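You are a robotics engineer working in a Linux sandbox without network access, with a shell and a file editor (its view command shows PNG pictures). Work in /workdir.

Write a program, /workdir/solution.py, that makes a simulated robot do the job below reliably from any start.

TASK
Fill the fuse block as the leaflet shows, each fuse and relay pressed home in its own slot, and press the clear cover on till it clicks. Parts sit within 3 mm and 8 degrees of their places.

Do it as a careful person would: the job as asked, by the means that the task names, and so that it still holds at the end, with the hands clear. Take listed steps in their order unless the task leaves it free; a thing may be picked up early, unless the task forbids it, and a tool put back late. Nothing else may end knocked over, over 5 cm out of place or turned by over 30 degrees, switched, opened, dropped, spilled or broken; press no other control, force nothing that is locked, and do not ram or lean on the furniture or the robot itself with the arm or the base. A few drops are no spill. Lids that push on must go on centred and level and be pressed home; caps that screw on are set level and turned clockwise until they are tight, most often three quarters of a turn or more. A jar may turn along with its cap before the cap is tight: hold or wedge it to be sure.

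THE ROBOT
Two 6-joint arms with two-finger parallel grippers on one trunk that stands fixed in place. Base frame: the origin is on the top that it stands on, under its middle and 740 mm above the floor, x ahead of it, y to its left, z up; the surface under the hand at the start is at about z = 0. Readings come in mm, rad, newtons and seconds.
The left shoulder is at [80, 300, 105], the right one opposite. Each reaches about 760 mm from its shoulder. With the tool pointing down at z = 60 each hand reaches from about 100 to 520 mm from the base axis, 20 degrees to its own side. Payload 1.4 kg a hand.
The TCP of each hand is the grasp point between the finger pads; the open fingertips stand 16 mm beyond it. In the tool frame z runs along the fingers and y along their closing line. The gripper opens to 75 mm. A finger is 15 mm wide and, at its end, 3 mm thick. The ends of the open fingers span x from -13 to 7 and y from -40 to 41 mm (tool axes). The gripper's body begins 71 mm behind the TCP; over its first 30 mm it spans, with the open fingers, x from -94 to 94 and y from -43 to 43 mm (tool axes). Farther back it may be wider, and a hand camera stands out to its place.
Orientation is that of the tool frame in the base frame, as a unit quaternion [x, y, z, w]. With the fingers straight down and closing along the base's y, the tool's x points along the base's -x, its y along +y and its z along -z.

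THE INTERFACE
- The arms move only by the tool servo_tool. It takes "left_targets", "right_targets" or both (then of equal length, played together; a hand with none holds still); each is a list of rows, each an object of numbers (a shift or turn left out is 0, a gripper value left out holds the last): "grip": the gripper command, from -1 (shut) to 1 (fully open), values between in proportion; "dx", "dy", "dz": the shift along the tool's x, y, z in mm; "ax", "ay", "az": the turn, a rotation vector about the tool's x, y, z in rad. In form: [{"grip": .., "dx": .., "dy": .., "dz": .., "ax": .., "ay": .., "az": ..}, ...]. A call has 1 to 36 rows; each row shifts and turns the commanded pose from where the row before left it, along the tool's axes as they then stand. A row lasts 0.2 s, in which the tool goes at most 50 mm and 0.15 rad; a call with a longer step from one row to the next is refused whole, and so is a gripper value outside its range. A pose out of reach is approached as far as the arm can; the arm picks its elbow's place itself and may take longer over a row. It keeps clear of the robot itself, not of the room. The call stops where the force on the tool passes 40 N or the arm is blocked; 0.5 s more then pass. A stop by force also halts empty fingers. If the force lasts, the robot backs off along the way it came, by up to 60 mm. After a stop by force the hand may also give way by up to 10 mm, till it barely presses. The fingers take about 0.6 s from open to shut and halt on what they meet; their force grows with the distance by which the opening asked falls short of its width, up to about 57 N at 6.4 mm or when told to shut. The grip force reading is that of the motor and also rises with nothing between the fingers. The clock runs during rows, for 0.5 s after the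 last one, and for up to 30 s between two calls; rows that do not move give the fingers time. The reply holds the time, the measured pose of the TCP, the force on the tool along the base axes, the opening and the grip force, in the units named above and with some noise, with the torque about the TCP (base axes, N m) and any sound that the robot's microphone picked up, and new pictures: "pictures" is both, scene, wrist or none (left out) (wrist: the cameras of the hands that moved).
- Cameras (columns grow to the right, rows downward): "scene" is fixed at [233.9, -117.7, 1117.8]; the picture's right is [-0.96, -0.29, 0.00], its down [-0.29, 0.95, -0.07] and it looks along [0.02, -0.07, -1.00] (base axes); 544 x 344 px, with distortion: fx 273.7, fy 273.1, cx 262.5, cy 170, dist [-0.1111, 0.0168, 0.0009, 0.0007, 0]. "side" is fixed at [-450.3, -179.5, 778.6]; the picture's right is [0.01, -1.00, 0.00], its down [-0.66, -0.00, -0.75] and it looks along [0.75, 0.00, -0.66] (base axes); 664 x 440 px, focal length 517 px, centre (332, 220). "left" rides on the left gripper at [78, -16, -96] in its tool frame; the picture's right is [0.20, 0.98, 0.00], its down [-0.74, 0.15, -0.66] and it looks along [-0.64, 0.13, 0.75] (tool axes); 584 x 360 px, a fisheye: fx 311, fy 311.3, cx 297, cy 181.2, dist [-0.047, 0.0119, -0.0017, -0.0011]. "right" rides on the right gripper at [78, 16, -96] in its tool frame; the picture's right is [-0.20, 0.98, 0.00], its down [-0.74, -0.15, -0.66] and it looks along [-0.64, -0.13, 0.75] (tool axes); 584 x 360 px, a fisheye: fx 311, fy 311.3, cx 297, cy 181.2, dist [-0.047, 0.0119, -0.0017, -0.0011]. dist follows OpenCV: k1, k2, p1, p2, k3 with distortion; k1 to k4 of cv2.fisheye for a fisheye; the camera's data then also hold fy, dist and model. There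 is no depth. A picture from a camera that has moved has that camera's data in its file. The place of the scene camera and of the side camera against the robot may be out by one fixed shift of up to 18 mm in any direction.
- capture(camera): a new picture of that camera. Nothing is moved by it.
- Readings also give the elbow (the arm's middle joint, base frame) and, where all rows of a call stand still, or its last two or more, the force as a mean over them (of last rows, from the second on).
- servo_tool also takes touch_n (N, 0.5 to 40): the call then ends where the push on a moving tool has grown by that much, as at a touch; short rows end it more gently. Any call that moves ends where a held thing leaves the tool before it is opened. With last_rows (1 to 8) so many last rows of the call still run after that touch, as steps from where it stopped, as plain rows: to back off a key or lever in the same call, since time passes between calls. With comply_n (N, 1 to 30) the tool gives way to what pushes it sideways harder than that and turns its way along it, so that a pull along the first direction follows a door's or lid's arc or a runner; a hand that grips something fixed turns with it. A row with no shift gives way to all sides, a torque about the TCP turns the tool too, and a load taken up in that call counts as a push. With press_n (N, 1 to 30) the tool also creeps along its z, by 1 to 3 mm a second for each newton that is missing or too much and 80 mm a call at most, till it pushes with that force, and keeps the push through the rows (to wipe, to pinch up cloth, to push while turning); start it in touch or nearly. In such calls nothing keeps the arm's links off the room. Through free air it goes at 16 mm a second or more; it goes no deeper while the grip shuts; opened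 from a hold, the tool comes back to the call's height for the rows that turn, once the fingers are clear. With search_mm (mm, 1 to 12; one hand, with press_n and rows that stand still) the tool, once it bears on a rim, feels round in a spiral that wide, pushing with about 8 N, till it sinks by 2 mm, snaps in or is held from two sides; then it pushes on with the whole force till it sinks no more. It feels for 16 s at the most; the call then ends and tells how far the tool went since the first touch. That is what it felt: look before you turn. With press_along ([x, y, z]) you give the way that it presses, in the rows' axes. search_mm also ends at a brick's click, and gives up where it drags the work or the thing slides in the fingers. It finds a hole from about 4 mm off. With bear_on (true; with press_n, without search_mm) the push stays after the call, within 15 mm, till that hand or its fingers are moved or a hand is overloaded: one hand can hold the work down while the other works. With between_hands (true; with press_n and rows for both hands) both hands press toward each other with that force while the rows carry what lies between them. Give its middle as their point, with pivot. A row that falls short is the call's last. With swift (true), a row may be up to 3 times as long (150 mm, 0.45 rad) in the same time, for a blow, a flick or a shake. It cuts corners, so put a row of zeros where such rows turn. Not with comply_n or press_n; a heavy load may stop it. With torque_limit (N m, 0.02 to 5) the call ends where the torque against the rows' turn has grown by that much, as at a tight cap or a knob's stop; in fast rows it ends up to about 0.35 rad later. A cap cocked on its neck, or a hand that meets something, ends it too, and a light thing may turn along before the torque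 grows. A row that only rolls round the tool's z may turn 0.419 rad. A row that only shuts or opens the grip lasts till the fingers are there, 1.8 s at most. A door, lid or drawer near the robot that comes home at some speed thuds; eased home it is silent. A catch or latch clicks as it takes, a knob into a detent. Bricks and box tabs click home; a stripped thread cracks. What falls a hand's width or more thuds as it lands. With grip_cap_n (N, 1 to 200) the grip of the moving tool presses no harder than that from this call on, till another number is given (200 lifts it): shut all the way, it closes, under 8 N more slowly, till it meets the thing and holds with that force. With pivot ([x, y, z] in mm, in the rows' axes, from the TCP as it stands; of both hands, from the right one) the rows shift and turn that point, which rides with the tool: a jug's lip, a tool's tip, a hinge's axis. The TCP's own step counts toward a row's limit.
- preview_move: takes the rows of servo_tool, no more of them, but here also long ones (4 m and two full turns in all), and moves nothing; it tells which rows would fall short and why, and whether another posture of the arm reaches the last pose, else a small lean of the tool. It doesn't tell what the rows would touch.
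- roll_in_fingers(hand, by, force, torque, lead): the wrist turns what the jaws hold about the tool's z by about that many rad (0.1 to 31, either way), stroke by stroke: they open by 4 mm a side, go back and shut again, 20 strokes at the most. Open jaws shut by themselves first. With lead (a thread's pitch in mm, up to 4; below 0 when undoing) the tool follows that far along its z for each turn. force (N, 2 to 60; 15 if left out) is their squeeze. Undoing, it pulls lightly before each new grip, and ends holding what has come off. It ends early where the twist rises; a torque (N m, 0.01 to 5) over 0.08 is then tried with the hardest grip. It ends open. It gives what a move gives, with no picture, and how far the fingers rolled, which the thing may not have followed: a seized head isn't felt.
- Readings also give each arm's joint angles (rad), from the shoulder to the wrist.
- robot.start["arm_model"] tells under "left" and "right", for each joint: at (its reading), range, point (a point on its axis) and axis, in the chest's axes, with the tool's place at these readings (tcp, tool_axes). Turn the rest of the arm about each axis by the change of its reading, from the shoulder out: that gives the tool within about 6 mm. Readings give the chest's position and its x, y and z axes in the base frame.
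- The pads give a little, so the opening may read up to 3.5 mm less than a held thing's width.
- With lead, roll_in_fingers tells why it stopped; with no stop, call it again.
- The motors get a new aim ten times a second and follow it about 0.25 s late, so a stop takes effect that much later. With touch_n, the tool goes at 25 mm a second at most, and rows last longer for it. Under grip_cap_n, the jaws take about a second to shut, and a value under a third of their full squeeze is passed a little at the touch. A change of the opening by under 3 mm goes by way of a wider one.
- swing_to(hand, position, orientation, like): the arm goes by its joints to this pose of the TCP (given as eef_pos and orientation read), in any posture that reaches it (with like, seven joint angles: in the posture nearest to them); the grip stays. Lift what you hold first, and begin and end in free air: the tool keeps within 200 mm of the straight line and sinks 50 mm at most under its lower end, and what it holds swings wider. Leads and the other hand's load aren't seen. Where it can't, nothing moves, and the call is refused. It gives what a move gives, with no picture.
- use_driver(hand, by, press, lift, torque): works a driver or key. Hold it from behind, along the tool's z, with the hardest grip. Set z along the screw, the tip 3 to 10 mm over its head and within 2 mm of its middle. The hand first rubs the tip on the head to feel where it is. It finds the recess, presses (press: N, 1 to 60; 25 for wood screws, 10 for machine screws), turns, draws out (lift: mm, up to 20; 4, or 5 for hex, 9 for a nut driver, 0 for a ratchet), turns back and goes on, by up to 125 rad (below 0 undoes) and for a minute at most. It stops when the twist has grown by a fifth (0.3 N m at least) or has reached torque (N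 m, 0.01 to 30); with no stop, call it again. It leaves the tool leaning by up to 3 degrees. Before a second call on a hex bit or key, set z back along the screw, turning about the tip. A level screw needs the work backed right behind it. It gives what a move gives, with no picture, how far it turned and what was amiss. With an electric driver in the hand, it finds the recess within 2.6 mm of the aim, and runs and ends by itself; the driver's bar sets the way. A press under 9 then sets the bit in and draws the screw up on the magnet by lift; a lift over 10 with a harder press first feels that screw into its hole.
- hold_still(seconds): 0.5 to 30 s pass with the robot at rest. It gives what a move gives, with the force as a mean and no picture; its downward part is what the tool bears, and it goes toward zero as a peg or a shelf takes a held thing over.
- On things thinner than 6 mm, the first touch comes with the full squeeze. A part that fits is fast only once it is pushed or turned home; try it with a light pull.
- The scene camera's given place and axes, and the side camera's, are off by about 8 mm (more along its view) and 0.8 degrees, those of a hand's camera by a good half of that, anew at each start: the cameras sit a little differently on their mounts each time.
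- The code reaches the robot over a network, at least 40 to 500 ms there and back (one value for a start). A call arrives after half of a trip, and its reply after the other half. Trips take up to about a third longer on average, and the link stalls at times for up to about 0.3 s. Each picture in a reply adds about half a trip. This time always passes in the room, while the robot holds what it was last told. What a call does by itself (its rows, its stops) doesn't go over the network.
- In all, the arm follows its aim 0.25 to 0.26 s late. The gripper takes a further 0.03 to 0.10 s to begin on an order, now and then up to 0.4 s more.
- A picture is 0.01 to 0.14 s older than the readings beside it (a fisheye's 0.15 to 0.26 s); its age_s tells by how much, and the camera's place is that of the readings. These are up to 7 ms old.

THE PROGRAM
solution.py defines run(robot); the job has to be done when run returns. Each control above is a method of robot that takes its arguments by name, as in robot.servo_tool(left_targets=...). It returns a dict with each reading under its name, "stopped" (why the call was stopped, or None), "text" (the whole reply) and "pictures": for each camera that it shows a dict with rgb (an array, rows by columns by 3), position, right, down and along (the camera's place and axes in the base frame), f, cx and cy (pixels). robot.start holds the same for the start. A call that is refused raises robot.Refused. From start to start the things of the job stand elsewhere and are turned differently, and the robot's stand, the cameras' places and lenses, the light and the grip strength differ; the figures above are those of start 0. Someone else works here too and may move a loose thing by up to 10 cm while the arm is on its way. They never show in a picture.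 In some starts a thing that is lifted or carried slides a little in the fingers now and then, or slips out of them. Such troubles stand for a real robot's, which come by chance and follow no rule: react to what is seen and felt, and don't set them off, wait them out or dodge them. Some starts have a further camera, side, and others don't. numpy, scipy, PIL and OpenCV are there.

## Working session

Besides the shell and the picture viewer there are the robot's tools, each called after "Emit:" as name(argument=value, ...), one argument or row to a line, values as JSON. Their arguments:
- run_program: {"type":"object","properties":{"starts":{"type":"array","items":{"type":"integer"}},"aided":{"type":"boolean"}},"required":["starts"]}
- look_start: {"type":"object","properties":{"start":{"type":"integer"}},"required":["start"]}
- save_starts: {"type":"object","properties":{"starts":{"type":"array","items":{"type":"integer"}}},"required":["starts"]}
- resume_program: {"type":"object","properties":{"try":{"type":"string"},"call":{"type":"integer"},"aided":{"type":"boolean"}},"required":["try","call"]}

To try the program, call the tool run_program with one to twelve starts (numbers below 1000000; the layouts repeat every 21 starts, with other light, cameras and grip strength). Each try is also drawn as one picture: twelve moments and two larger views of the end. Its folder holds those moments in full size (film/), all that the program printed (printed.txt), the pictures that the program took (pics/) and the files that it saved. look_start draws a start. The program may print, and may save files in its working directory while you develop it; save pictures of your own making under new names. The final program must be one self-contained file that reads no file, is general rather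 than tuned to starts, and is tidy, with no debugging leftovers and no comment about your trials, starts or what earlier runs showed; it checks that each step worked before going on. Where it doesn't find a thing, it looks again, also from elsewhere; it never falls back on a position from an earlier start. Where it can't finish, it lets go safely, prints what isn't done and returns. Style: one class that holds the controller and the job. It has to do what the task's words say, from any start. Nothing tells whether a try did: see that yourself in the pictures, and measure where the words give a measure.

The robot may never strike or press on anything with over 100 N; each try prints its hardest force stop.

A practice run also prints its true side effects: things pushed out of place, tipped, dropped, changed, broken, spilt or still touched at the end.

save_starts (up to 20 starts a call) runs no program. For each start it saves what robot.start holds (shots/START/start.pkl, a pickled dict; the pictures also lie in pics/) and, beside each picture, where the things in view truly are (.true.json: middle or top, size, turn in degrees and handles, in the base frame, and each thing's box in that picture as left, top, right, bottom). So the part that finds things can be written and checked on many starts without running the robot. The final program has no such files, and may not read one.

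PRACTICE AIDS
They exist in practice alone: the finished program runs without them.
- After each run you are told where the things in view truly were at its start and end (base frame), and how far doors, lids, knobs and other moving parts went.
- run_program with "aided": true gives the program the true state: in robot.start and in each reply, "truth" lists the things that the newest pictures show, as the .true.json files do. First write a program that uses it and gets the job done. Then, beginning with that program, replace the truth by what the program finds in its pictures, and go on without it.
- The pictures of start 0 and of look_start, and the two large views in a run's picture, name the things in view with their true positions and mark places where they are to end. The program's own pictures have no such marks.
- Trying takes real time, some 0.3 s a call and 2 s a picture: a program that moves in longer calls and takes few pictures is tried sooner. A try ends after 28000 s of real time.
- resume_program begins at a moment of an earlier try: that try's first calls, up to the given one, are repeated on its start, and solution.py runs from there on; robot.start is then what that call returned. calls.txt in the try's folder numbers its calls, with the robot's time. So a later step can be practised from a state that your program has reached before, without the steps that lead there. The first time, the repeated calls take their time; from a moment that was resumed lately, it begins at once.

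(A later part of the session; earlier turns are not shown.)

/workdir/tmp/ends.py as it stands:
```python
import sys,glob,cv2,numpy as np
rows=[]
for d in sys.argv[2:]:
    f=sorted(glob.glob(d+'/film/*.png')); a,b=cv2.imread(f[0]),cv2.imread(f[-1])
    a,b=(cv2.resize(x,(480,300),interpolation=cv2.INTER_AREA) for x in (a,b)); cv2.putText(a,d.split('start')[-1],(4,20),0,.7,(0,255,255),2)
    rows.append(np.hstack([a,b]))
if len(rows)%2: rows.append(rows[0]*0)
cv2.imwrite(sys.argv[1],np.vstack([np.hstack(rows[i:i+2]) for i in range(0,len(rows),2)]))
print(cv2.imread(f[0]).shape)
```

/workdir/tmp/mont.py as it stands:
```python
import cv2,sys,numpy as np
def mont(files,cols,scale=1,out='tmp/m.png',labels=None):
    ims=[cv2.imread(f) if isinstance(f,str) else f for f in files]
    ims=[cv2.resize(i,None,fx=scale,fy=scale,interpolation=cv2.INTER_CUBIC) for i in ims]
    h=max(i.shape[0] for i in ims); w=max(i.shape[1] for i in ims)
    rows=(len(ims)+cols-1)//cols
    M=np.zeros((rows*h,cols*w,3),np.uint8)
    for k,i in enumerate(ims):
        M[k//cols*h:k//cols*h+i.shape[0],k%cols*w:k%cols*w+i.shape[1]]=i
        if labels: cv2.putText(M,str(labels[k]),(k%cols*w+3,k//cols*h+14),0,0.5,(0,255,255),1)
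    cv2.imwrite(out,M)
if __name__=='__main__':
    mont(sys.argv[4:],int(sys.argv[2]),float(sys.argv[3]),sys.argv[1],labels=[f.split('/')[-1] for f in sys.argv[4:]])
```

Emit:
run_program(
  starts=[1040,1041,1042,1043,1044,1045],
)

```text
start 1040: the program ran to its end; ended at 916 s after 459 calls; force stops 0; side effects: none; picture: runs/057_start1040/film.png
truly, at the start (base frame, mm): red small fuse middle [153.0, -191.0, 10.0], turned 163.0 degrees; blue small fuse middle [308.0, -35.0, 10.0], turned -48.0 degrees; yellow small fuse middle [268.0, -32.0, 10.0], turned -135.0 degrees; blue small fuse middle [255.0, -107.0, 13.0], turned -159.0 degrees; red small fuse middle [83.0, -93.0, 10.0], turned -79.0 degrees; green maxi fuse middle [381.0, -30.0, 5.0], turned -37.0 degrees; orange maxi fuse middle [312.0, 153.0, 5.0], turned -80.0 degrees; green maxi fuse middle [307.0, 56.0, 5.0], turned -116.0 degrees; white cube relay middle [598.0, -540.0, 19.0], turned 145.0 degrees; grey cube relay middle [342.0, -448.0, 19.0], turned -100.0 degrees; grey cube relay middle [453.0, -139.0, 19.0], turned -171.0 degrees; clear fuse cover middle [600.0, -302.0, 33.0], turned -43.0 degrees; relay holder middle [499.0, -407.0, 9.0], turned -45.0 degrees; fuse holder middle [145.0, 4.0, 9.0], turned -45.0 degrees; leaflet middle [569.0, 10.0, 133.0], turned -47.0 degrees
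truly, at the end (base frame, mm): red small fuse middle [261.0, -163.0, 47.0], turned 135.0 degrees; blue small fuse middle [285.0, -188.0, 47.0], turned -45.0 degrees; yellow small fuse middle [310.0, -213.0, 47.0], turned 135.0 degrees; blue small fuse middle [335.0, -237.0, 48.0], turned 135.0 degrees; red small fuse middle [360.0, -262.0, 47.0], turned -45.0 degrees; green maxi fuse middle [373.0, -232.0, 49.0], turned 135.0 degrees; orange maxi fuse middle [332.0, -191.0, 49.0], turned 135.0 degrees; green maxi fuse middle [291.0, -150.0, 48.0], turned 135.0 degrees; white cube relay middle [323.0, -118.0, 52.0], turned -45.0 degrees; grey cube relay middle [405.0, -200.0, 52.0], turned -45.0 degrees; grey cube relay middle [364.0, -159.0, 52.0], turned -45.0 degrees; clear fuse cover middle [339.0, -184.0, 66.0], turned -45.0 degrees
red small: the hand was stopped above it
All parts are home and the cover is on.

start 1041: the program ran to its end; ended at 1528 s after 656 calls; force stops 0; side effects: none; picture: runs/057_start1041/film.png
truly, at the start (base frame, mm): red small fuse middle [350.0, -20.0, 22.0], turned 0.0 degrees; yellow small fuse middle [326.0, -106.0, 13.0], turned 50.0 degrees; blue small fuse middle [407.0, -45.0, 10.0], turned -121.0 degrees; red small fuse middle [232.0, -227.0, 13.0], turned 101.0 degrees; green maxi fuse middle [276.0, 201.0, 5.0], turned -105.0 degrees; orange maxi fuse middle [412.0, 22.0, 5.0], turned -122.0 degrees; green maxi fuse middle [184.0, -26.0, 5.0], turned -11.0 degrees; white cube relay middle [180.0, -314.0, 19.0], turned -100.0 degrees; grey cube relay middle [135.0, -443.0, 19.0], turned 162.0 degrees; grey cube relay middle [376.0, -424.0, 14.0], turned -73.0 degrees; clear fuse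 cover middle [501.0, -524.0, 33.0], turned -171.0 degrees; leaflet middle [573.0, -133.0, 133.0], turned -90.0 degrees; relay holder middle [287.0, -516.0, 9.0], turned -94.0 degrees; fuse holder middle [305.0, 50.0, 9.0], turned -90.0 degrees
truly, at the end (base frame, mm): red small fuse middle [269.0, -290.0, 48.0], turned -90.0 degrees; yellow small fuse middle [269.0, -220.0, 47.0], turned 90.0 degrees; blue small fuse middle [269.0, -255.0, 47.0], turned -90.0 degrees; red small fuse middle [269.0, -150.0, 47.0], turned 90.0 degrees; green maxi fuse middle [300.0, -162.0, 48.0], turned 90.0 degrees; orange maxi fuse middle [300.0, -220.0, 48.0], turned 90.0 degrees; green maxi fuse middle [300.0, -278.0, 48.0], turned 90.0 degrees; white cube relay middle [345.0, -162.0, 52.0], turned -90.0 degrees; grey cube relay middle [345.0, -278.0, 52.0], turned -90.0 degrees; grey cube relay middle [345.0, -220.0, 52.0], turned -90.0 degrees; clear fuse cover middle [310.0, -220.0, 66.0], turned -90.0 degrees; relay holder middle [287.0, -516.0, 9.0], turned -94.0 degrees
All parts are home and the cover is on.

start 1042: the program ran to its end; ended at 900 s after 431 calls; force stops 1, the hardest at 40 N; side effects: none; picture: runs/057_start1042/film.png
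truly, at the start (base frame, mm): red small fuse middle [463.0, -100.0, 10.0], turned -76.0 degrees; blue small fuse middle [520.0, -119.0, 10.0], turned -35.0 degrees; yellow small fuse middle [142.0, -134.0, 10.0], turned -104.0 degrees; blue small fuse middle [357.0, -15.0, 10.0], turned -167.0 degrees; red small fuse middle [165.0, 69.0, 10.0], turned -77.0 degrees; green maxi fuse middle [325.0, -52.0, 5.0], turned -143.0 degrees; orange maxi fuse middle [168.0, -191.0, 5.0], turned -17.0 degrees; green maxi fuse middle [431.0, -52.0, 5.0], turned 147.0 degrees; white cube relay middle [566.0, -322.0, 19.0], turned -41.0 degrees; grey cube relay middle [314.0, -341.0, 19.0], turned -37.0 degrees; grey cube relay middle [228.0, -308.0, 19.0], turned -126.0 degrees; clear fuse cover middle [709.0, -348.0, 33.0], turned -142.0 degrees; relay holder middle [534.0, -442.0, 9.0], turned -45.0 degrees; fuse holder middle [180.0, -32.0, 9.0], turned -45.0 degrees; leaflet middle [593.0, -1.0, 133.0], turned -45.0 degrees
truly, at the end (base frame, mm): red small fuse middle [296.0, -199.0, 47.0], turned -45.0 degrees; blue small fuse middle [321.0, -223.0, 47.0], turned -45.0 degrees; yellow small fuse middle [346.0, -248.0, 47.0], turned -45.0 degrees; blue small fuse middle [371.0, -273.0, 47.0], turned 135.0 degrees; red small fuse middle [395.0, -298.0, 47.0], turned 135.0 degrees; green maxi fuse middle [409.0, -267.0, 49.0], turned 135.0 degrees; orange maxi fuse middle [368.0, -226.0, 49.0], turned 135.0 degrees; green maxi fuse middle [327.0, -185.0, 48.0], turned 135.0 degrees; white cube relay middle [359.0, -153.0, 52.0], turned -45.0 degrees; grey cube relay middle [441.0, -235.0, 52.0], turned -46.0 degrees; grey cube relay middle [400.0, -194.0, 52.0],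 turned -45.0 degrees; clear fuse cover middle [375.0, -219.0, 66.0], turned 135.0 degrees
All parts are home and the cover is on.

start 1043: the program ran to its end; ended at 1035 s after 521 calls; force stops 0; side effects: none; picture: runs/057_start1043/film.png
truly, at the start (base frame, mm): red small fuse middle [197.0, 552.0, 10.0], turned 154.0 degrees; blue small fuse middle [184.0, 324.0, 10.0], turned -174.0 degrees; yellow small fuse middle [425.0, 344.0, 10.0], turned 104.0 degrees; blue small fuse middle [429.0, 507.0, 10.0], turned -42.0 degrees; red small fuse middle [176.0, 483.0, 10.0], turned -166.0 degrees; green maxi fuse middle [164.0, 279.0, 5.0], turned -13.0 degrees; orange maxi fuse middle [264.0, 708.0, 5.0], turned -147.0 degrees; green maxi fuse middle [444.0, 659.0, 5.0], turned 44.0 degrees; white cube relay middle [287.0, -148.0, 19.0], turned -40.0 degrees; grey cube relay middle [157.0, -3.0, 19.0], turned 69.0 degrees; grey cube relay middle [440.0, 231.0, 19.0], turned -130.0 degrees; clear fuse cover middle [537.0, -16.0, 33.0], turned -65.0 degrees; leaflet middle [625.0, 361.0, 133.0], turned -89.0 degrees; fuse holder middle [305.0, 550.0, 9.0], turned -90.0 degrees; relay holder middle [265.0, 10.0, 9.0], turned -90.0 degrees
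truly, at the end (base frame, mm): red small fuse middle [269.0, 210.0, 47.0], turned 90.0 degrees; blue small fuse middle [269.0, 315.0, 48.0], turned 90.0 degrees; yellow small fuse middle [209.0, 297.0, 3.0], turned 148.0 degrees; blue small fuse middle [269.0, 245.0, 48.0], turned -90.0 degrees; red small fuse middle [269.0, 350.0, 47.0], turned 90.0 degrees; green maxi fuse middle [300.0, 222.0, 48.0], turned 90.0 degrees; orange maxi fuse middle [300.0, 280.0, 49.0], turned 90.0 degrees; green maxi fuse middle [300.0, 338.0, 48.0], turned 90.0 degrees; white cube relay middle [345.0, 338.0, 52.0], turned -90.0 degrees; grey cube relay middle [345.0, 280.0, 52.0], turned -90.0 degrees; grey cube relay middle [345.0, 222.0, 52.0], turned -90.0 degrees; clear fuse cover middle [310.0, 280.0, 66.0], turned -90.0 degrees; fuse holder middle [305.0, 550.0, 9.0], turned -90.0 degrees; thermostat box middle [-390.0, -560.0, 20.0], turned 180.0 degrees
green maxi: the arm was stopped on its way
green maxi: the arm was stopped on its way
All parts are home and the cover is on.

start 1044: the program ran to its end; ended at 945 s after 455 calls; force stops 0; side effects: none; picture: runs/057_start1044/film.png
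truly, at the start (base frame, mm): red small fuse middle [135.0, -153.0, 10.0], turned 95.0 degrees; blue small fuse middle [284.0, -27.0, 10.0], turned 114.0 degrees; red small fuse middle [324.0, -306.0, 3.0], turned -102.0 degrees; green maxi fuse middle [498.0, -162.0, 5.0], turned 99.0 degrees; orange maxi fuse middle [239.0, -142.0, 7.0], turned 26.0 degrees; green maxi fuse middle [203.0, -285.0, 5.0], turned 63.0 degrees; white cube relay middle [256.0, -428.0, 19.0], turned -138.0 degrees; grey cube relay middle [503.0, -607.0, 19.0], turned 21.0 degrees; grey cube relay middle [506.0, -290.0, 19.0], turned 136.0 degrees; clear fuse cover middle [735.0, -361.0, 33.0], turned -179.0 degrees; relay holder middle [534.0, -442.0, 9.0], turned -45.0 degrees; leaflet middle [575.0, -15.0, 133.0], turned -43.0 degrees; fuse holder middle [180.0, -32.0, 9.0], turned -45.0 degrees
truly, at the end (base frame, mm): red small fuse middle [296.0, -199.0, 47.0], turned 135.0 degrees; blue small fuse middle [321.0, -223.0, 48.0], turned 135.0 degrees; red small fuse middle [395.0, -298.0, 47.0], turned -45.0 degrees; green maxi fuse middle [327.0, -185.0, 48.0], turned 135.0 degrees; orange maxi fuse middle [368.0, -226.0, 48.0], turned 135.0 degrees; green maxi fuse middle [409.0, -268.0, 48.0], turned 135.0 degrees; white cube relay middle [359.0, -153.0, 52.0], turned -45.0 degrees; grey cube relay middle [399.0, -196.0, 53.0], turned -45.0 degrees; grey cube relay middle [441.0, -236.0, 52.0], turned -44.0 degrees; clear fuse cover middle [375.0, -219.0, 66.0], turned 135.0 degrees
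All parts are home and the cover is on.

start 1045: the program ran to its end; ended at 1085 s after 442 calls; force stops 0; side effects: none; picture: runs/057_start1045/film.png
truly, at the start (base frame, mm): red small fuse middle [195.0, 179.0, 10.0], turned -2.0 degrees; blue small fuse middle [459.0, 20.0, 10.0], turned 124.0 degrees; yellow small fuse middle [205.0, -126.0, 10.0], turned 91.0 degrees; blue small fuse middle [176.0, 17.0, 10.0], turned -167.0 degrees; red small fuse middle [403.0, -137.0, 10.0], turned -149.0 degrees; green maxi fuse middle [486.0, 153.0, 5.0], turned -66.0 degrees; orange maxi fuse middle [411.0, 208.0, 5.0], turned 51.0 degrees; green maxi fuse middle [285.0, 25.0, 9.0], turned -35.0 degrees; white cube relay middle [202.0, -349.0, 19.0], turned 86.0 degrees; grey cube relay middle [184.0, -53.0, 19.0], turned -129.0 degrees; grey cube relay middle [382.0, -299.0, 19.0], turned -156.0 degrees; clear fuse cover middle [538.0, -466.0, 33.0], turned -173.0 degrees; relay holder middle [265.0, -390.0, 9.0], turned -90.0 degrees; fuse holder middle [305.0, 150.0, 9.0], turned -90.0 degrees; leaflet middle [596.0, -122.0, 133.0], turned -85.0 degrees
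truly, at the end (base frame, mm): red small fuse middle [269.0, -190.0, 48.0], turned -90.0 degrees; blue small fuse middle [269.0, -85.0, 47.0], turned 90.0 degrees; yellow small fuse middle [269.0, -120.0, 47.0], turned 90.0 degrees; blue small fuse middle [269.0, -155.0, 47.0], turned 90.0 degrees; red small fuse middle [269.0, -50.0, 47.0], turned -90.0 degrees; green maxi fuse middle [300.0, -178.0, 48.0], turned -90.0 degrees; orange maxi fuse middle [300.0, -120.0, 48.0], turned 90.0 degrees; green maxi fuse middle [300.0, -62.0, 49.0], turned 90.0 degrees; white cube relay middle [345.0, -62.0, 52.0], turned -90.0 degrees; grey cube relay middle [345.0, -178.0, 52.0], turned -90.0 degrees; grey cube relay middle [345.0, -120.0, 52.0], turned -90.0 degrees; clear fuse cover middle [310.0, -120.0, 66.0], turned -90.0 degrees; relay holder middle [265.0, -390.0, 9.0], turned -90.0 degrees
All parts are home and the cover is on.
```

```bash
cd /workdir; python3 tmp/ends.py tmp/ends057.png runs/057_start*; ls runs/057_start1043 runs/057_start1043/film; ls runs/057_start1043/pics | wc -l; cat runs/057_start1043/printed.txt; ls runs | tail -8
```

```text
(400, 640, 3)
runs/057_start1043:
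calls.txt
film
film.png
pics
printed.txt
solution.py

runs/057_start1043/film:
00_0s.png
01_42s.png
02_82s.png
03_111s.png
04_172s.png
05_248s.png
06_347s.png
07_485s.png
08_666s.png
09_779s.png
10_911s.png
11_1035s.png
216
green maxi: the arm was stopped on its way
green maxi: the arm was stopped on its way
All parts are home and the cover is on.
055_start1023
055_start1028
057_start1040
057_start1041
057_start1042
057_start1043
057_start1044
057_start1045
```

```bash
cd /workdir; cat src/h_hand.py
```

```text
    # ---- Taking a part and putting it down ----

    @staticmethod
    def lowest(frame, points):
        return apply(frame, points)[:, 2].min()

    def hover(self, part, move):
        """The tool's pose above a part, from which the hand's camera sees it between the fingers."""
        tool = part.frame @ move.pick
        top = apply(part.frame, part.shape.corners)[:, 2].max()
        height = np.clip(top + 20 - self.lowest(tool, FINGER_END), 35, 45)
        return shifted(tool, height * (Z - tool[:3, 2] * (0.8, 0.8, 0)))

    def search_near(self, part, view, frame, axis, reach, cost):
        """The pose that suits a view best, of those shifted across an axis and turned about it; each mm has a cost."""
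        shape, clues, options = part.shape, [self.clues(view, part, frame)], []
        shifts = grid((2 * reach + 0.5,) * 2, 2).reshape(-1, 3) @ raising(axis)
        for angle in np.arange(-9, 10, 3) * DEG:
            trial = turned(frame, turn(angle * axis @ frame[:3, :3]), shape.middle)
            fills = self.coverage([view], clues, shape.size, np.resize(trial[:3, :3], (len(shifts), 3, 3)),
                                  apply(frame, shape.middle) + shifts)[2]
            scores = self.search_outline(view, shape, trial, shifts) + 0.4 * fills
            scores -= cost * np.hypot(np.linalg.norm(shifts * (1, 1, 0.4), axis=1), 50 * angle)
            options.append((scores.max(), fills[scores.argmax()], shifted(trial, shifts[scores.argmax()])))
        return max(options, key=lambda option: option[0])[1:]

    def confirm(self, part, view):
        """Corrects a part's place from a view; it stays sure only if it is seen to lie as thought.

        Less is asked of a part that was found in the same place again.
        """
        part.sure, shape = False, part.shape
        grazing = ramp(unit(view.pose[:3, 3] - self.middle(part))[2], 0.7, 0.3)
        fill, start = self.search_near(part, view, part.frame, Z, 9, 0.005)
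        lying = self.leaning_prior(shape, part.frame, part.flat, 0.3 + grazing)

        def prior(frame):
            return np.r_[lying(frame), grazing * (apply(frame, shape.middle) - self.middle(part))[:2] / 0.4]

        frame = self.fit_shape([view], shape, start, part.colour, prior, (0,) * 4)[0]
        edges, blade_edges = self.agreement([view], shape, frame)
        self.trace('confirm', fill, edges, blade_edges, grazing, difference(part.frame, frame) * (1, 1, 1, 57, 57, 57))
        if edges > 0.45 + 0.17 * ramp(fill + blade_edges, 0.55, 0.2) - 0.1 * min(part.failures, 3):
            part.frame, part.sure = frame, True

    def approach(self, part, move):
        """Takes the open hand over a part and makes sure that it still lies there."""
        self.set_opening(move.arm, move.opening)
        self.travel(move.arm, self.posture(move.arm, self.hover(part, move)), still=1)
        self.confirm(part, self.look(move.arm))
        if not part.sure:
            raise Setback("it does not lie as thought")

    def fit_held(self, part, view, doubt, ground=None):
        """Corrects how a part sits in the fingers from a view; ground is the block's pose if the part rests on it."""
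        shape, tool = part.shape, self.tool(view.arm, view.joints)
        hold = inverse(tool) @ self.search_near(part, view, tool @ part.hold, tool[:3, 1], 7, 0.03)[1]

        def prior(frame):
            now = inverse(tool) @ frame
            slide = apply(now, shape.middle) - apply(hold, shape.middle)
            gap = self.lowest(inverse(ground) @ frame, part.foot) if ground is not None else 0
            return np.r_[slide / (doubt, 0.5, doubt), turn_vector(now[:3, :3] @ hold[:3, :3].T) / 0.012, gap / 0.2]

        reaches = (3, 0, 0, 0, 0) if part.colour in HUES else (0,) * 5
        part.hold = inverse(tool) @ self.fit_shape([view], shape, tool @ hold, part.colour, prior, reaches)[0]

    def take(self, part, move):
        """Lowers the open hand around a part, onto its support if the part is thin, and lifts it."""
        arm, shape, tool = move.arm, part.shape, part.frame @ move.pick
        heights, holder = apply(part.frame, shape.corners)[:, 2], self.holder_of(part)
        support = holder.shape.size[2] if holder else heights.min()
        if holder:
            tool = shifted(tool, (support - self.lowest(tool, FINGER_END)) * Z)
        touches = self.lowest(tool, FINGER_END) < support + 1.5
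        rise = heights.max() + 5 - self.lowest(tool, FINGER_END)
        self.settle(arm, shifted(tool, rise * Z), 1.0 if part.kind == "small" else 1.5)
        if not self.move_by(arm, -(rise + 3 * touches) * Z, still=1):
            raise Setback("the hand was stopped above it")
        tool = self.tool(arm)
        if touches:
            tool = shifted(tool, (support - self.lowest(tool, FINGER_END)) * Z)
        self.shut(arm)
        body = np.abs(move.axes[:, 1]) @ shape.size
        if not body - 4 < self.width(arm) < move.width + 1.5:
            self.set_opening(arm, move.opening)
            raise Setback("the fingers did not close on it squarely")
        found = inverse(tool) @ part.frame
        axes = turn(np.cross(found[:3, :3] @ move.axes[:, 1], Y)) @ found[:3, :3]
        beside = axes[1, 2] * (self.width(arm) + 1.2 - body) / 2
        part.hold = pose(apply(found, shape.middle) * (1, 0, 1) + beside * Y - axes @ shape.middle, axes)
        part.width, part.carried, arm.load = self.width(arm), True, apply(part.hold, shape.corners)
        if move.target.slot and heights.min() > FACE_Z - 3 and part.frame[2, 2] < 0.6:
            part.foot = shape.corners[heights < heights.min() + 1].mean(0, keepdims=True)
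            view = self.look(arm)
            self.fit_held(part, view, 2, self.seen_block(view, self.block))
        if holder:
            self.pry_out(arm, holder)
        self.rise(arm, 45)
        self.check_hold(arm, part)

    def holder_of(self, part):
        """The holder in which a part is wedged, with its blades across the holder's slots, or None."""
        points = apply(part.frame, part.shape.corners)
        for holder in self.holders if part.colour in HUES else ():
            sunk = distance_to_solids(points, [solid(holder.frame, *holder.shape.boxes[0])]).min() < -1.5
            if sunk and part.frame[2, 2] > 0.95 and abs(part.frame[:3, 0] @ holder.frame[:3, 0]) < 0.7:
                return holder
        return None

    def pry_out(self, arm, holder):
        """Levers a wedged part out over a fingertip, since its holder is light enough to come along if it is pulled."""
        tool = shifted(self.tool(arm, arm.command), -8 * Z)
        side = np.sign(tool[:3, 1] @ (holder.frame[:3, 3] - tool[:3, 3]))
        fulcrum = TIP + side * (self.width(arm) / 2 + 3) * Y
        self.send(arm, [self.posture(arm, turned(tool, turn(X * side * angle), fulcrum))
                        for angle in np.arange(0, 61, 4) * DEG], still=2)

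    def check_hold(self, arm, part):
        if abs(self.width(arm) - part.width) > 2:
            raise Setback("it is not between the fingers")

    def let_go(self, part, move):
        """Opens the hand and takes it up from a part."""
        arm = move.arm
        self.set_opening(arm, move.release)
        part.carried, arm.load = False, np.zeros((0, 3))
        self.rise(arm, 45)

    def put_down(self, part, move):
        arm, frame = move.arm, move.target.frame
        tool = frame @ inverse(part.hold)
        self.travel(arm, self.posture(arm, shifted(tool, 40 * Z)))
        self.check_hold(arm, part)
        self.glide(arm, shifted(tool, 6 * Z), lag=True)
        self.move_by(arm, -9 * Z, 2.5, still=1)
        self.check_hold(arm, part)
        place = np.r_[apply(self.tool(arm) @ part.hold, part.shape.middle)[:2], self.lowest(frame, part.shape.corners)]
        part.frame, part.flat = self.resting(part.shape, levelled(frame[:3, :3]), place), True
        self.let_go(part, move)

    # ---- Pressing a part home ----

    def push(self, arm, start, point, forces):
        """Leans on a point with a series of forces, by aiming the soft joints beyond a posture.

        Gives False if that is more than the joints can give in this posture, or than there is room for.
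        """
        local = apply(inverse(self.tool(arm)), point)
        lever = slopes(lambda joints: apply(self.tool(arm, joints), local), arm.joints)
        strains, path = np.array(forces) @ lever / STIFFNESS, []
        if np.abs(strains).max() > 13 * DEG or np.linalg.norm(strains @ lever.T, axis=1).max() > 108:
            return False
        for strain in strains:
            path += self.in_steps(arm, (path or [arm.command])[-1], start + strain, 12)
        part_way = self.allowed(arm, path)
        self.send(arm, part_way, still=2)
        return len(part_way) == len(path)

    def press(self, arm, start, point, forces):
        """Presses down harder and harder until a catch is heard, and eases off again; False if it could not."""
        done = all(self.latched or self.push(arm, start, point, [-force * Z]) for force in forces)
        self.push(arm, start, point, [-3 * Z])
        return done

    def insert(self, part, move, forces):
        """Stands a part lightly on its slot and, once it sinks, presses it in with the forces; else tries beside."""
        arm, slot, block = move.arm, inverse(self.block) @ move.target.frame, self.block
        length, drift, self.latched = BLADE_LENGTHS[part.kind], np.zeros(3), False
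        part.foot = part.shape.corners[:, 2].min() * Z[None]

        def tool(shift):
            return block @ shifted(slot, shift + length * Z) @ inverse(part.hold)

        def offset():
            foot = part.foot[0]
            return apply(inverse(block) @ self.tool(arm) @ part.hold, foot) - apply(slot, foot + length * Z)

        def entering(shift):
            """How likely the part is to go in from a place, for each of the places where its slot may truly be."""
            return ramp(np.linalg.norm((PECKS - shift) * (0.8, 1, 0), axis=-1), 2.0, 0.7)

        self.travel(arm, self.posture(arm, tool(30 * Z)), still=1)
        self.check_hold(arm, part)
        view = self.look(arm)
        block = self.seen_block(view, block)
        self.fit_held(part, view, 0.5)
        chances = (1.5 + (PECKS ** 2).sum(1)) ** -2
        for _ in range(10):
            aim = PECKS[(entering(PECKS[:, None]) @ chances).argmax()]
            self.settle(arm, tool(aim - drift + 3 * Z), 1.0, 2)
            self.move_by(arm, -6.5 * Z, 1.5, still=1)
            self.check_hold(arm, part)
            view = self.look(arm)
            block = self.seen_block(view, block)
            if slant(self.tool(arm)) < 25 * DEG and part.kind in ("small", "maxi"):
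                self.fit_held(part, view, 2, block)
            level, off = offset()[2], (offset() - aim) * (1, 1, 0)
            drift += 0.4 * off
            self.note(part, np.r_[aim[:2], off[:2], level, getattr(view, 'patches', 0)])
            if level < -4 or entering(offset()) @ chances > 0.3 * entering(aim) @ chances:
                point = apply(self.tool(arm) @ part.hold, part.foot[0])
                start = self.posture(arm, shifted(self.tool(arm, arm.command), -block[:3, :3] @ off))
                wiggle = [1.5 * side * way - 2 * Z for way in block[:3, 1::-1].T for side in (1, -1)]
                self.push(arm, start, point, wiggle + [-2 * Z])
                firm = self.press(arm, start, point, PRESSES[:1])
                if not self.latched:
                    view = self.look(arm)
                    block = self.seen_block(view, block)
                    self.note(part, np.r_[offset(), getattr(view, 'patches', 0)])
                if self.latched or offset()[2] < max(-4, min(level - (1.5 if firm else 0.6), -2)):
                    self.press(arm, start, point, forces)
                    part.frame, part.flat = shifted(move.target.frame, length / 2 * Z), True
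                    return self.let_go(part, move)
                chances *= 1 - 0.85 * entering(offset())
            self.move_by(arm, (length + 5) * Z)
        raise Setback("it does not go into its slot")

    def press_from_above(self, part):
        """Presses a part that stands in its slot home with the fingertips."""
        arm, top = self.worker, apply(part.frame, part.shape.size[2] * Z)
        yaws = heading(self.block[:, 0]) + np.arange(4) * np.pi / 2
        tools = [pose(top, downward(yaw, pitch)) @ pose(-TIP) for pitch in np.arange(0, 40, 10) * DEG for yaw in yaws]
        tools = [tool for tool in tools
                 if all(self.joints_for(arm, shifted(tool, up * Z), 0.1) is not None for up in (-10, 40))]
        if not tools:
            raise Setback("it is out of reach")
        tool = min(tools, key=lambda tool: 4 * slant(tool) + abs(self.posture(arm, tool)[5]))
        self.set_opening(arm, 0)
        self.travel(arm, self.posture(arm, shifted(tool, 30 * Z)))
        self.settle(arm, shifted(tool, 5 * Z), 1.5, 2)
        self.move_by(arm, -9 * Z, 2.5)
        self.press(arm, arm.command, top, PRESSES)
        self.rise(arm, 40)
```

View /workdir/tmp/ends057.png

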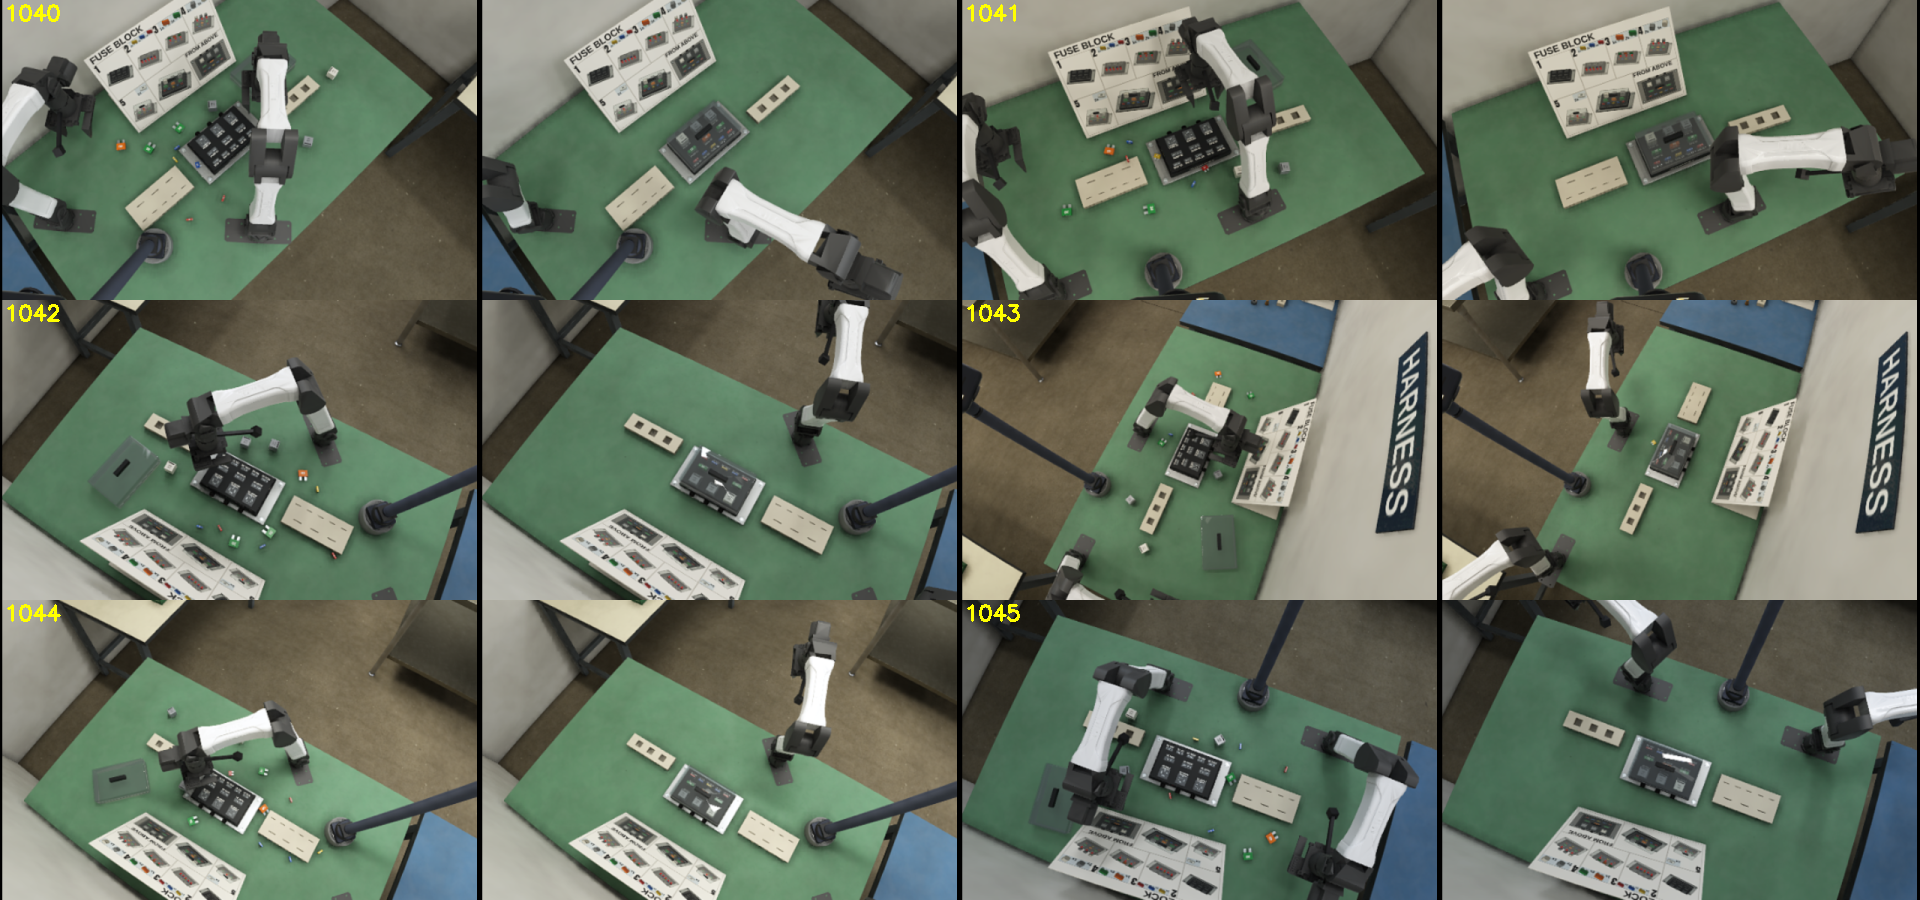

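```bash
cd /workdir; ls runs/057_start1043/pics | tr '\n' ' '; echo; head -5 runs/057_start1043/calls.txt; python3 tmp/mont.py tmp/f1043.png 3 1 runs/057_start1043/film/*.png
```

```text
000_left.json 000_left.png 000_right.json 000_right.png 000_scene.json 000_scene.png 000_side.json 000_side.png 008_left.json 008_left.png 011_left.json 011_left.png 014_left.json 014_left.png 017_left.json 017_left.png 019_left.json 019_left.png 023_left.json 023_left.png 025_left.json 025_left.png 029_left.json 029_left.png 032_left.json 032_left.png 035_left.json 035_left.png 039_left.json 039_left.png 043_left.json 043_left.png 047_left.json 047_left.png 051_left.json 051_left.png 054_left.json 054_left.png 059_left.json 059_left.png 062_left.json 062_left.png 068_left.json 068_left.png 073_left.json 073_left.png 077_left.json 077_left.png 080_left.json 080_left.png 084_left.json 084_left.png 087_left.json 087_left.png 091_left.json 091_left.png 095_left.json 095_left.png 098_left.json 098_left.png 102_left.json 102_left.png 105_left.json 105_left.png 109_left.json 109_left.png 112_left.json 112_left.png 116_left.json 116_left.png 119_left.json 119_left.png 122_left.json 122_left.png 126_left.json 126_left.png 129_left.json 129_left.png 137_left.json 137_left.png 142_left.json 142_left.png 152_left.json 152_left.png 160_left.json 160_left.png 163_left.json 163_left.png 173_left.json 173_left.png 180_left.json 180_left.png 185_left.json 185_left.png 194_left.json 194_left.png 202_left.json 202_left.png 206_left.json 206_left.png 216_left.json 216_left.png 224_left.json 224_left.png 228_left.json 228_left.png 238_left.json 238_left.png 253_left.json 253_left.png 258_left.json 258_left.png 262_left.json 262_left.png 266_left.json 266_left.png 273_left.json 273_left.png 278_left.json 278_left.png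 286_left.json 286_left.png 302_left.json 302_left.png 315_left.json 315_left.png 320_left.json 320_left.png 323_left.json 323_left.png 327_left.json 327_left.png 334_left.json 334_left.png 353_left.json 353_left.png 361_left.json 361_left.png 365_left.json 365_left.png 368_left.json 368_left.png 375_left.json 375_left.png 378_left.json 378_left.png 381_left.json 381_left.png 396_left.json 396_left.png 401_left.json 401_left.png 404_left.json 404_left.png 408_left.json 408_left.png 416_left.json 416_left.png 431_left.json 431_left.png 439_left.json 439_left.png 443_left.json 443_left.png 447_left.json 447_left.png 455_left.json 455_left.png 462_left.json 462_left.png 465_left.json 465_left.png 469_left.json 469_left.png 473_left.json 473_left.png 477_left.json 477_left.png 485_left.json 485_left.png 493_left.json 493_left.png 497_left.json 497_left.png 501_left.json 501_left.png 508_left.json 508_left.png 511_left.json 511_left.png 525_left.json 525_left.png 528_left.json 528_left.png 531_left.json 531_left.png 534_left.json 534_left.png 537_left.json 537_left.png 541_left.json 541_left.png 544_left.json 544_left.png 547_left.json 547_left.png 550_left.json 550_left.png 553_left.json 553_left.png 556_left.json 556_left.png 564_left.json 564_left.png 568_left.json 568_left.png 
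1 4.5 s servo_tool
2 6.4 s servo_tool
3 10.5 s servo_tool
4 11.4 s servo_tool
5 14.8 s servo_tool
```

```bash
cd /workdir; P=runs/057_start1043/pics; L=$(ls $P/*_left.png | awk -F/ '{n=substr($NF,1,3)+0; if(n>=129 && n<=262) print}'); python3 tmp/mont.py tmp/a.png 5 0.66 $L;  L=$(ls $P/*_left.png | awk -F/ '{n=substr($NF,1,3)+0; if(n>=439) print}'); python3 tmp/mont.py tmp/b.png 5 0.66 $L
```

```text
(no output)
```

View /workdir/tmp/a.png

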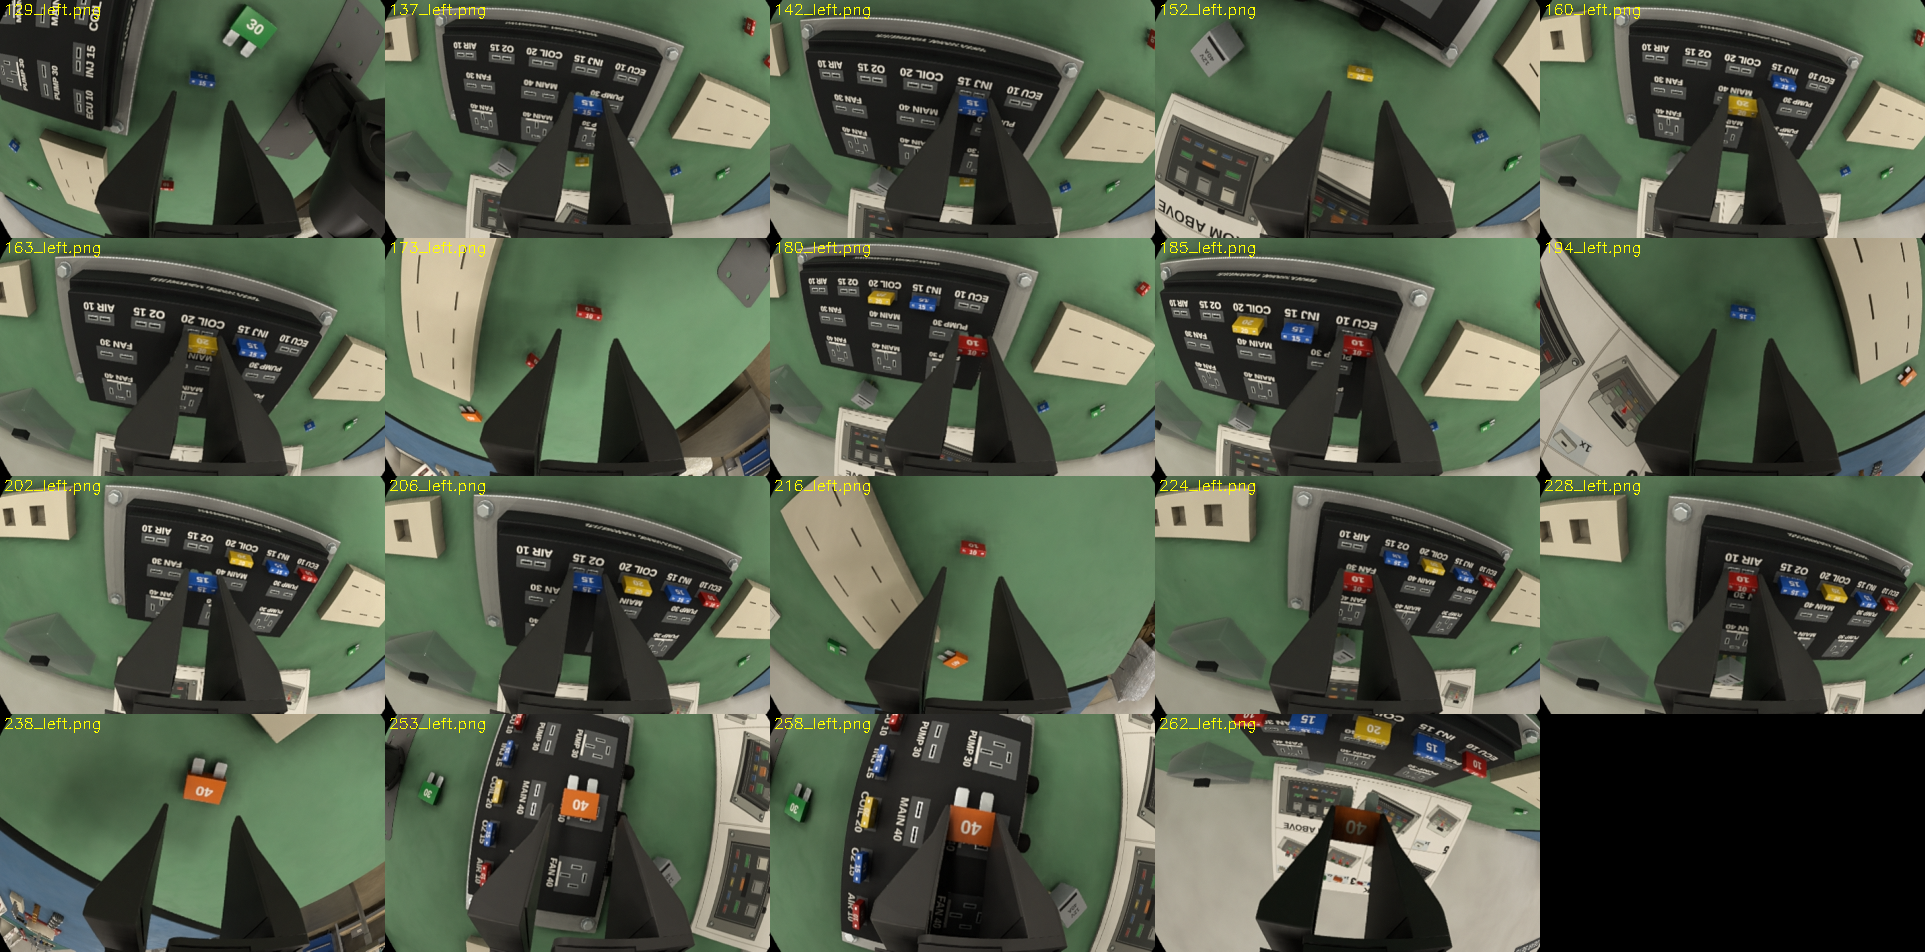

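View /workdir/tmp/b.png

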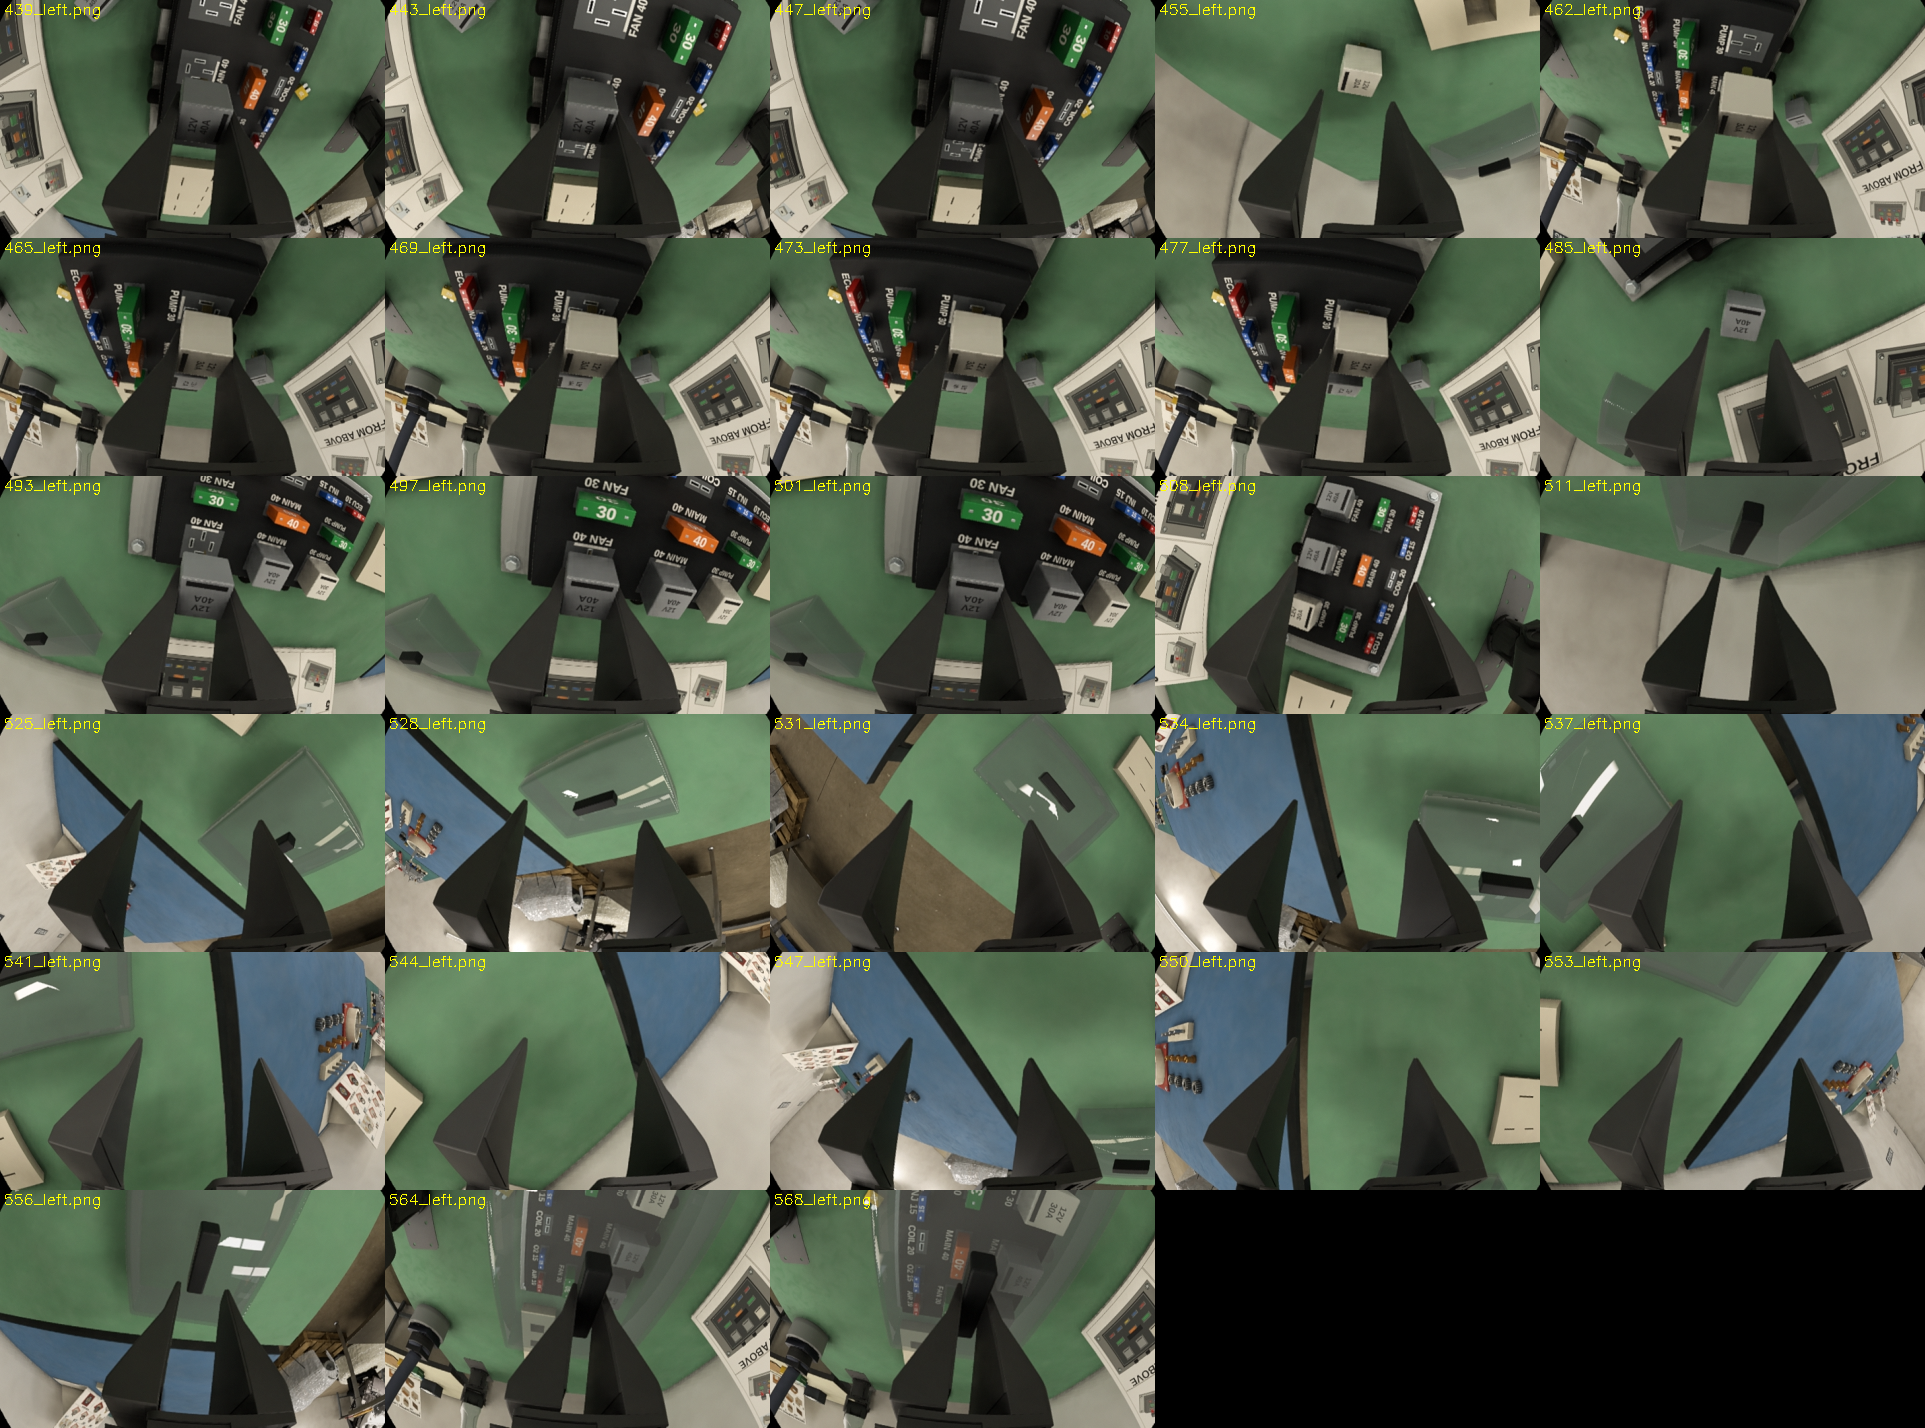

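```bash
cd /workdir; P=runs/057_start1043/pics; L=$(ls $P/*_left.png | awk -F/ '{n=substr($NF,1,3)+0; if(n>=262 && n<=431) print}'); python3 tmp/mont.py tmp/a.png 5 0.66 $L; python3 tmp/mont.py tmp/b.png 1 2.5 $P/508_left.png; cat $P/508_left.json; grep -v "servo_tool$" runs/057_start1043/calls.txt | head -30; cat src/d_scene.py
```

```text
{"position": [293.5, 271.7, 261.0], "right": [-0.9506, -0.3015, -0.0735], "down": [-0.3094, 0.9396, 0.1463], "along": [0.025, 0.1619, -0.9865], "f": 311.0, "cx": 297.0, "cy": 181.2, "fy": 311.3, "dist": [-0.047, 0.0119, -0.0017, -0.0011], "model": "fisheye", "age_s": 0.203}227 493.1 s preview_move
229 495.8 s preview_move
231 497.1 s preview_move
239 507.7 s preview_move
241 510.3 s preview_move
243 511.6 s preview_move
246 513.7 s preview_move
251 519.1 s swing_to
285 585.5 s preview_move
287 588.0 s preview_move
289 589.3 s preview_move
292 591.4 s preview_move
306 612.6 s swing_to
313 626.5 s swing_to
326 659.0 s swing_to
361 731.7 s preview_move
363 734.4 s preview_move
365 736.1 s preview_move
368 738.6 s preview_move
    # ---- The table ----

    @staticmethod
    def balance(view, frame):
        """Adds to a view its colours as they would be with the mat at its usual green."""
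        points = apply(frame, grid((900, 700), 0.1) * (1, 1, 0)) * (1, 1, 0)
        pixels = project(view, points)
        colours = sample(view.rgb, pixels)[sample(view.free, pixels) > 0.99]
        tints = np.log(colours[:, ::2] + 2) - np.log(colours[:, 1:2] + 2)
        green = (tints[:, 0] < -0.2) & (tints[:, 1] < -0.08) & (colours[:, 1] > 25)
        mat = np.median(colours[green], 0) if green.sum() > 30 else MAT
        view.colours = view.rgb * (MAT / mat).astype(np.float32)
        tint = np.log(view.colours[..., ::2] + 4) - np.log(view.colours[..., 1:2] + 4)
        view.off_mat = np.linalg.norm(tint - np.log((MAT[::2] + 4) / (MAT[1] + 4)), axis=-1).astype(np.float32)

    def find_leaflet(self, views, middle, stages):
        """The middle of the leaflet's lower edge: where white board rises from the mat.

        Each stage gives the size of the area to search, the step and the turns to try.
        """
        images = [cv2.GaussianBlur(((view.off_mat > 0.2) * (view.colours.min(-1) > MAT[1]) * np.float32(1)
                                    - (view.off_mat < 0.15)) * view.free, (0, 0), 1) for view in views]
        slope, half = np.array([0, np.sin(LEAN), np.cos(LEAN)]), LEAFLET_SIZE[0] / 2
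        row, column = np.linspace(-200, 200, 21)[:, None] * X, np.linspace(10, 130, 9)[:, None] * slope
        for size, step, yaws in stages:
            points = np.vstack([row + step * slope, column - (half - step) * X, column + (half - step) * X,
                                row - step * Y, column - (half + step) * X, column + (half + step) * X])
            signs, places, options = np.repeat((1, -1), len(points) // 2), grid(size, 1 / step).reshape(-1, 3), []
            for yaw in yaws:
                spots = apply(middle, places[:, None] + points @ turn(Z * yaw * DEG).T)
                scores = sum(sample(image, project(view, spots)) @ signs for view, image in zip(views, images))
                options.append((scores.max(), yaw, places[scores.argmax()]))
            _, yaw, place = max(options, key=lambda option: option[0])
            middle = middle @ pose(place, turn(Z * yaw * DEG))
        return middle
```

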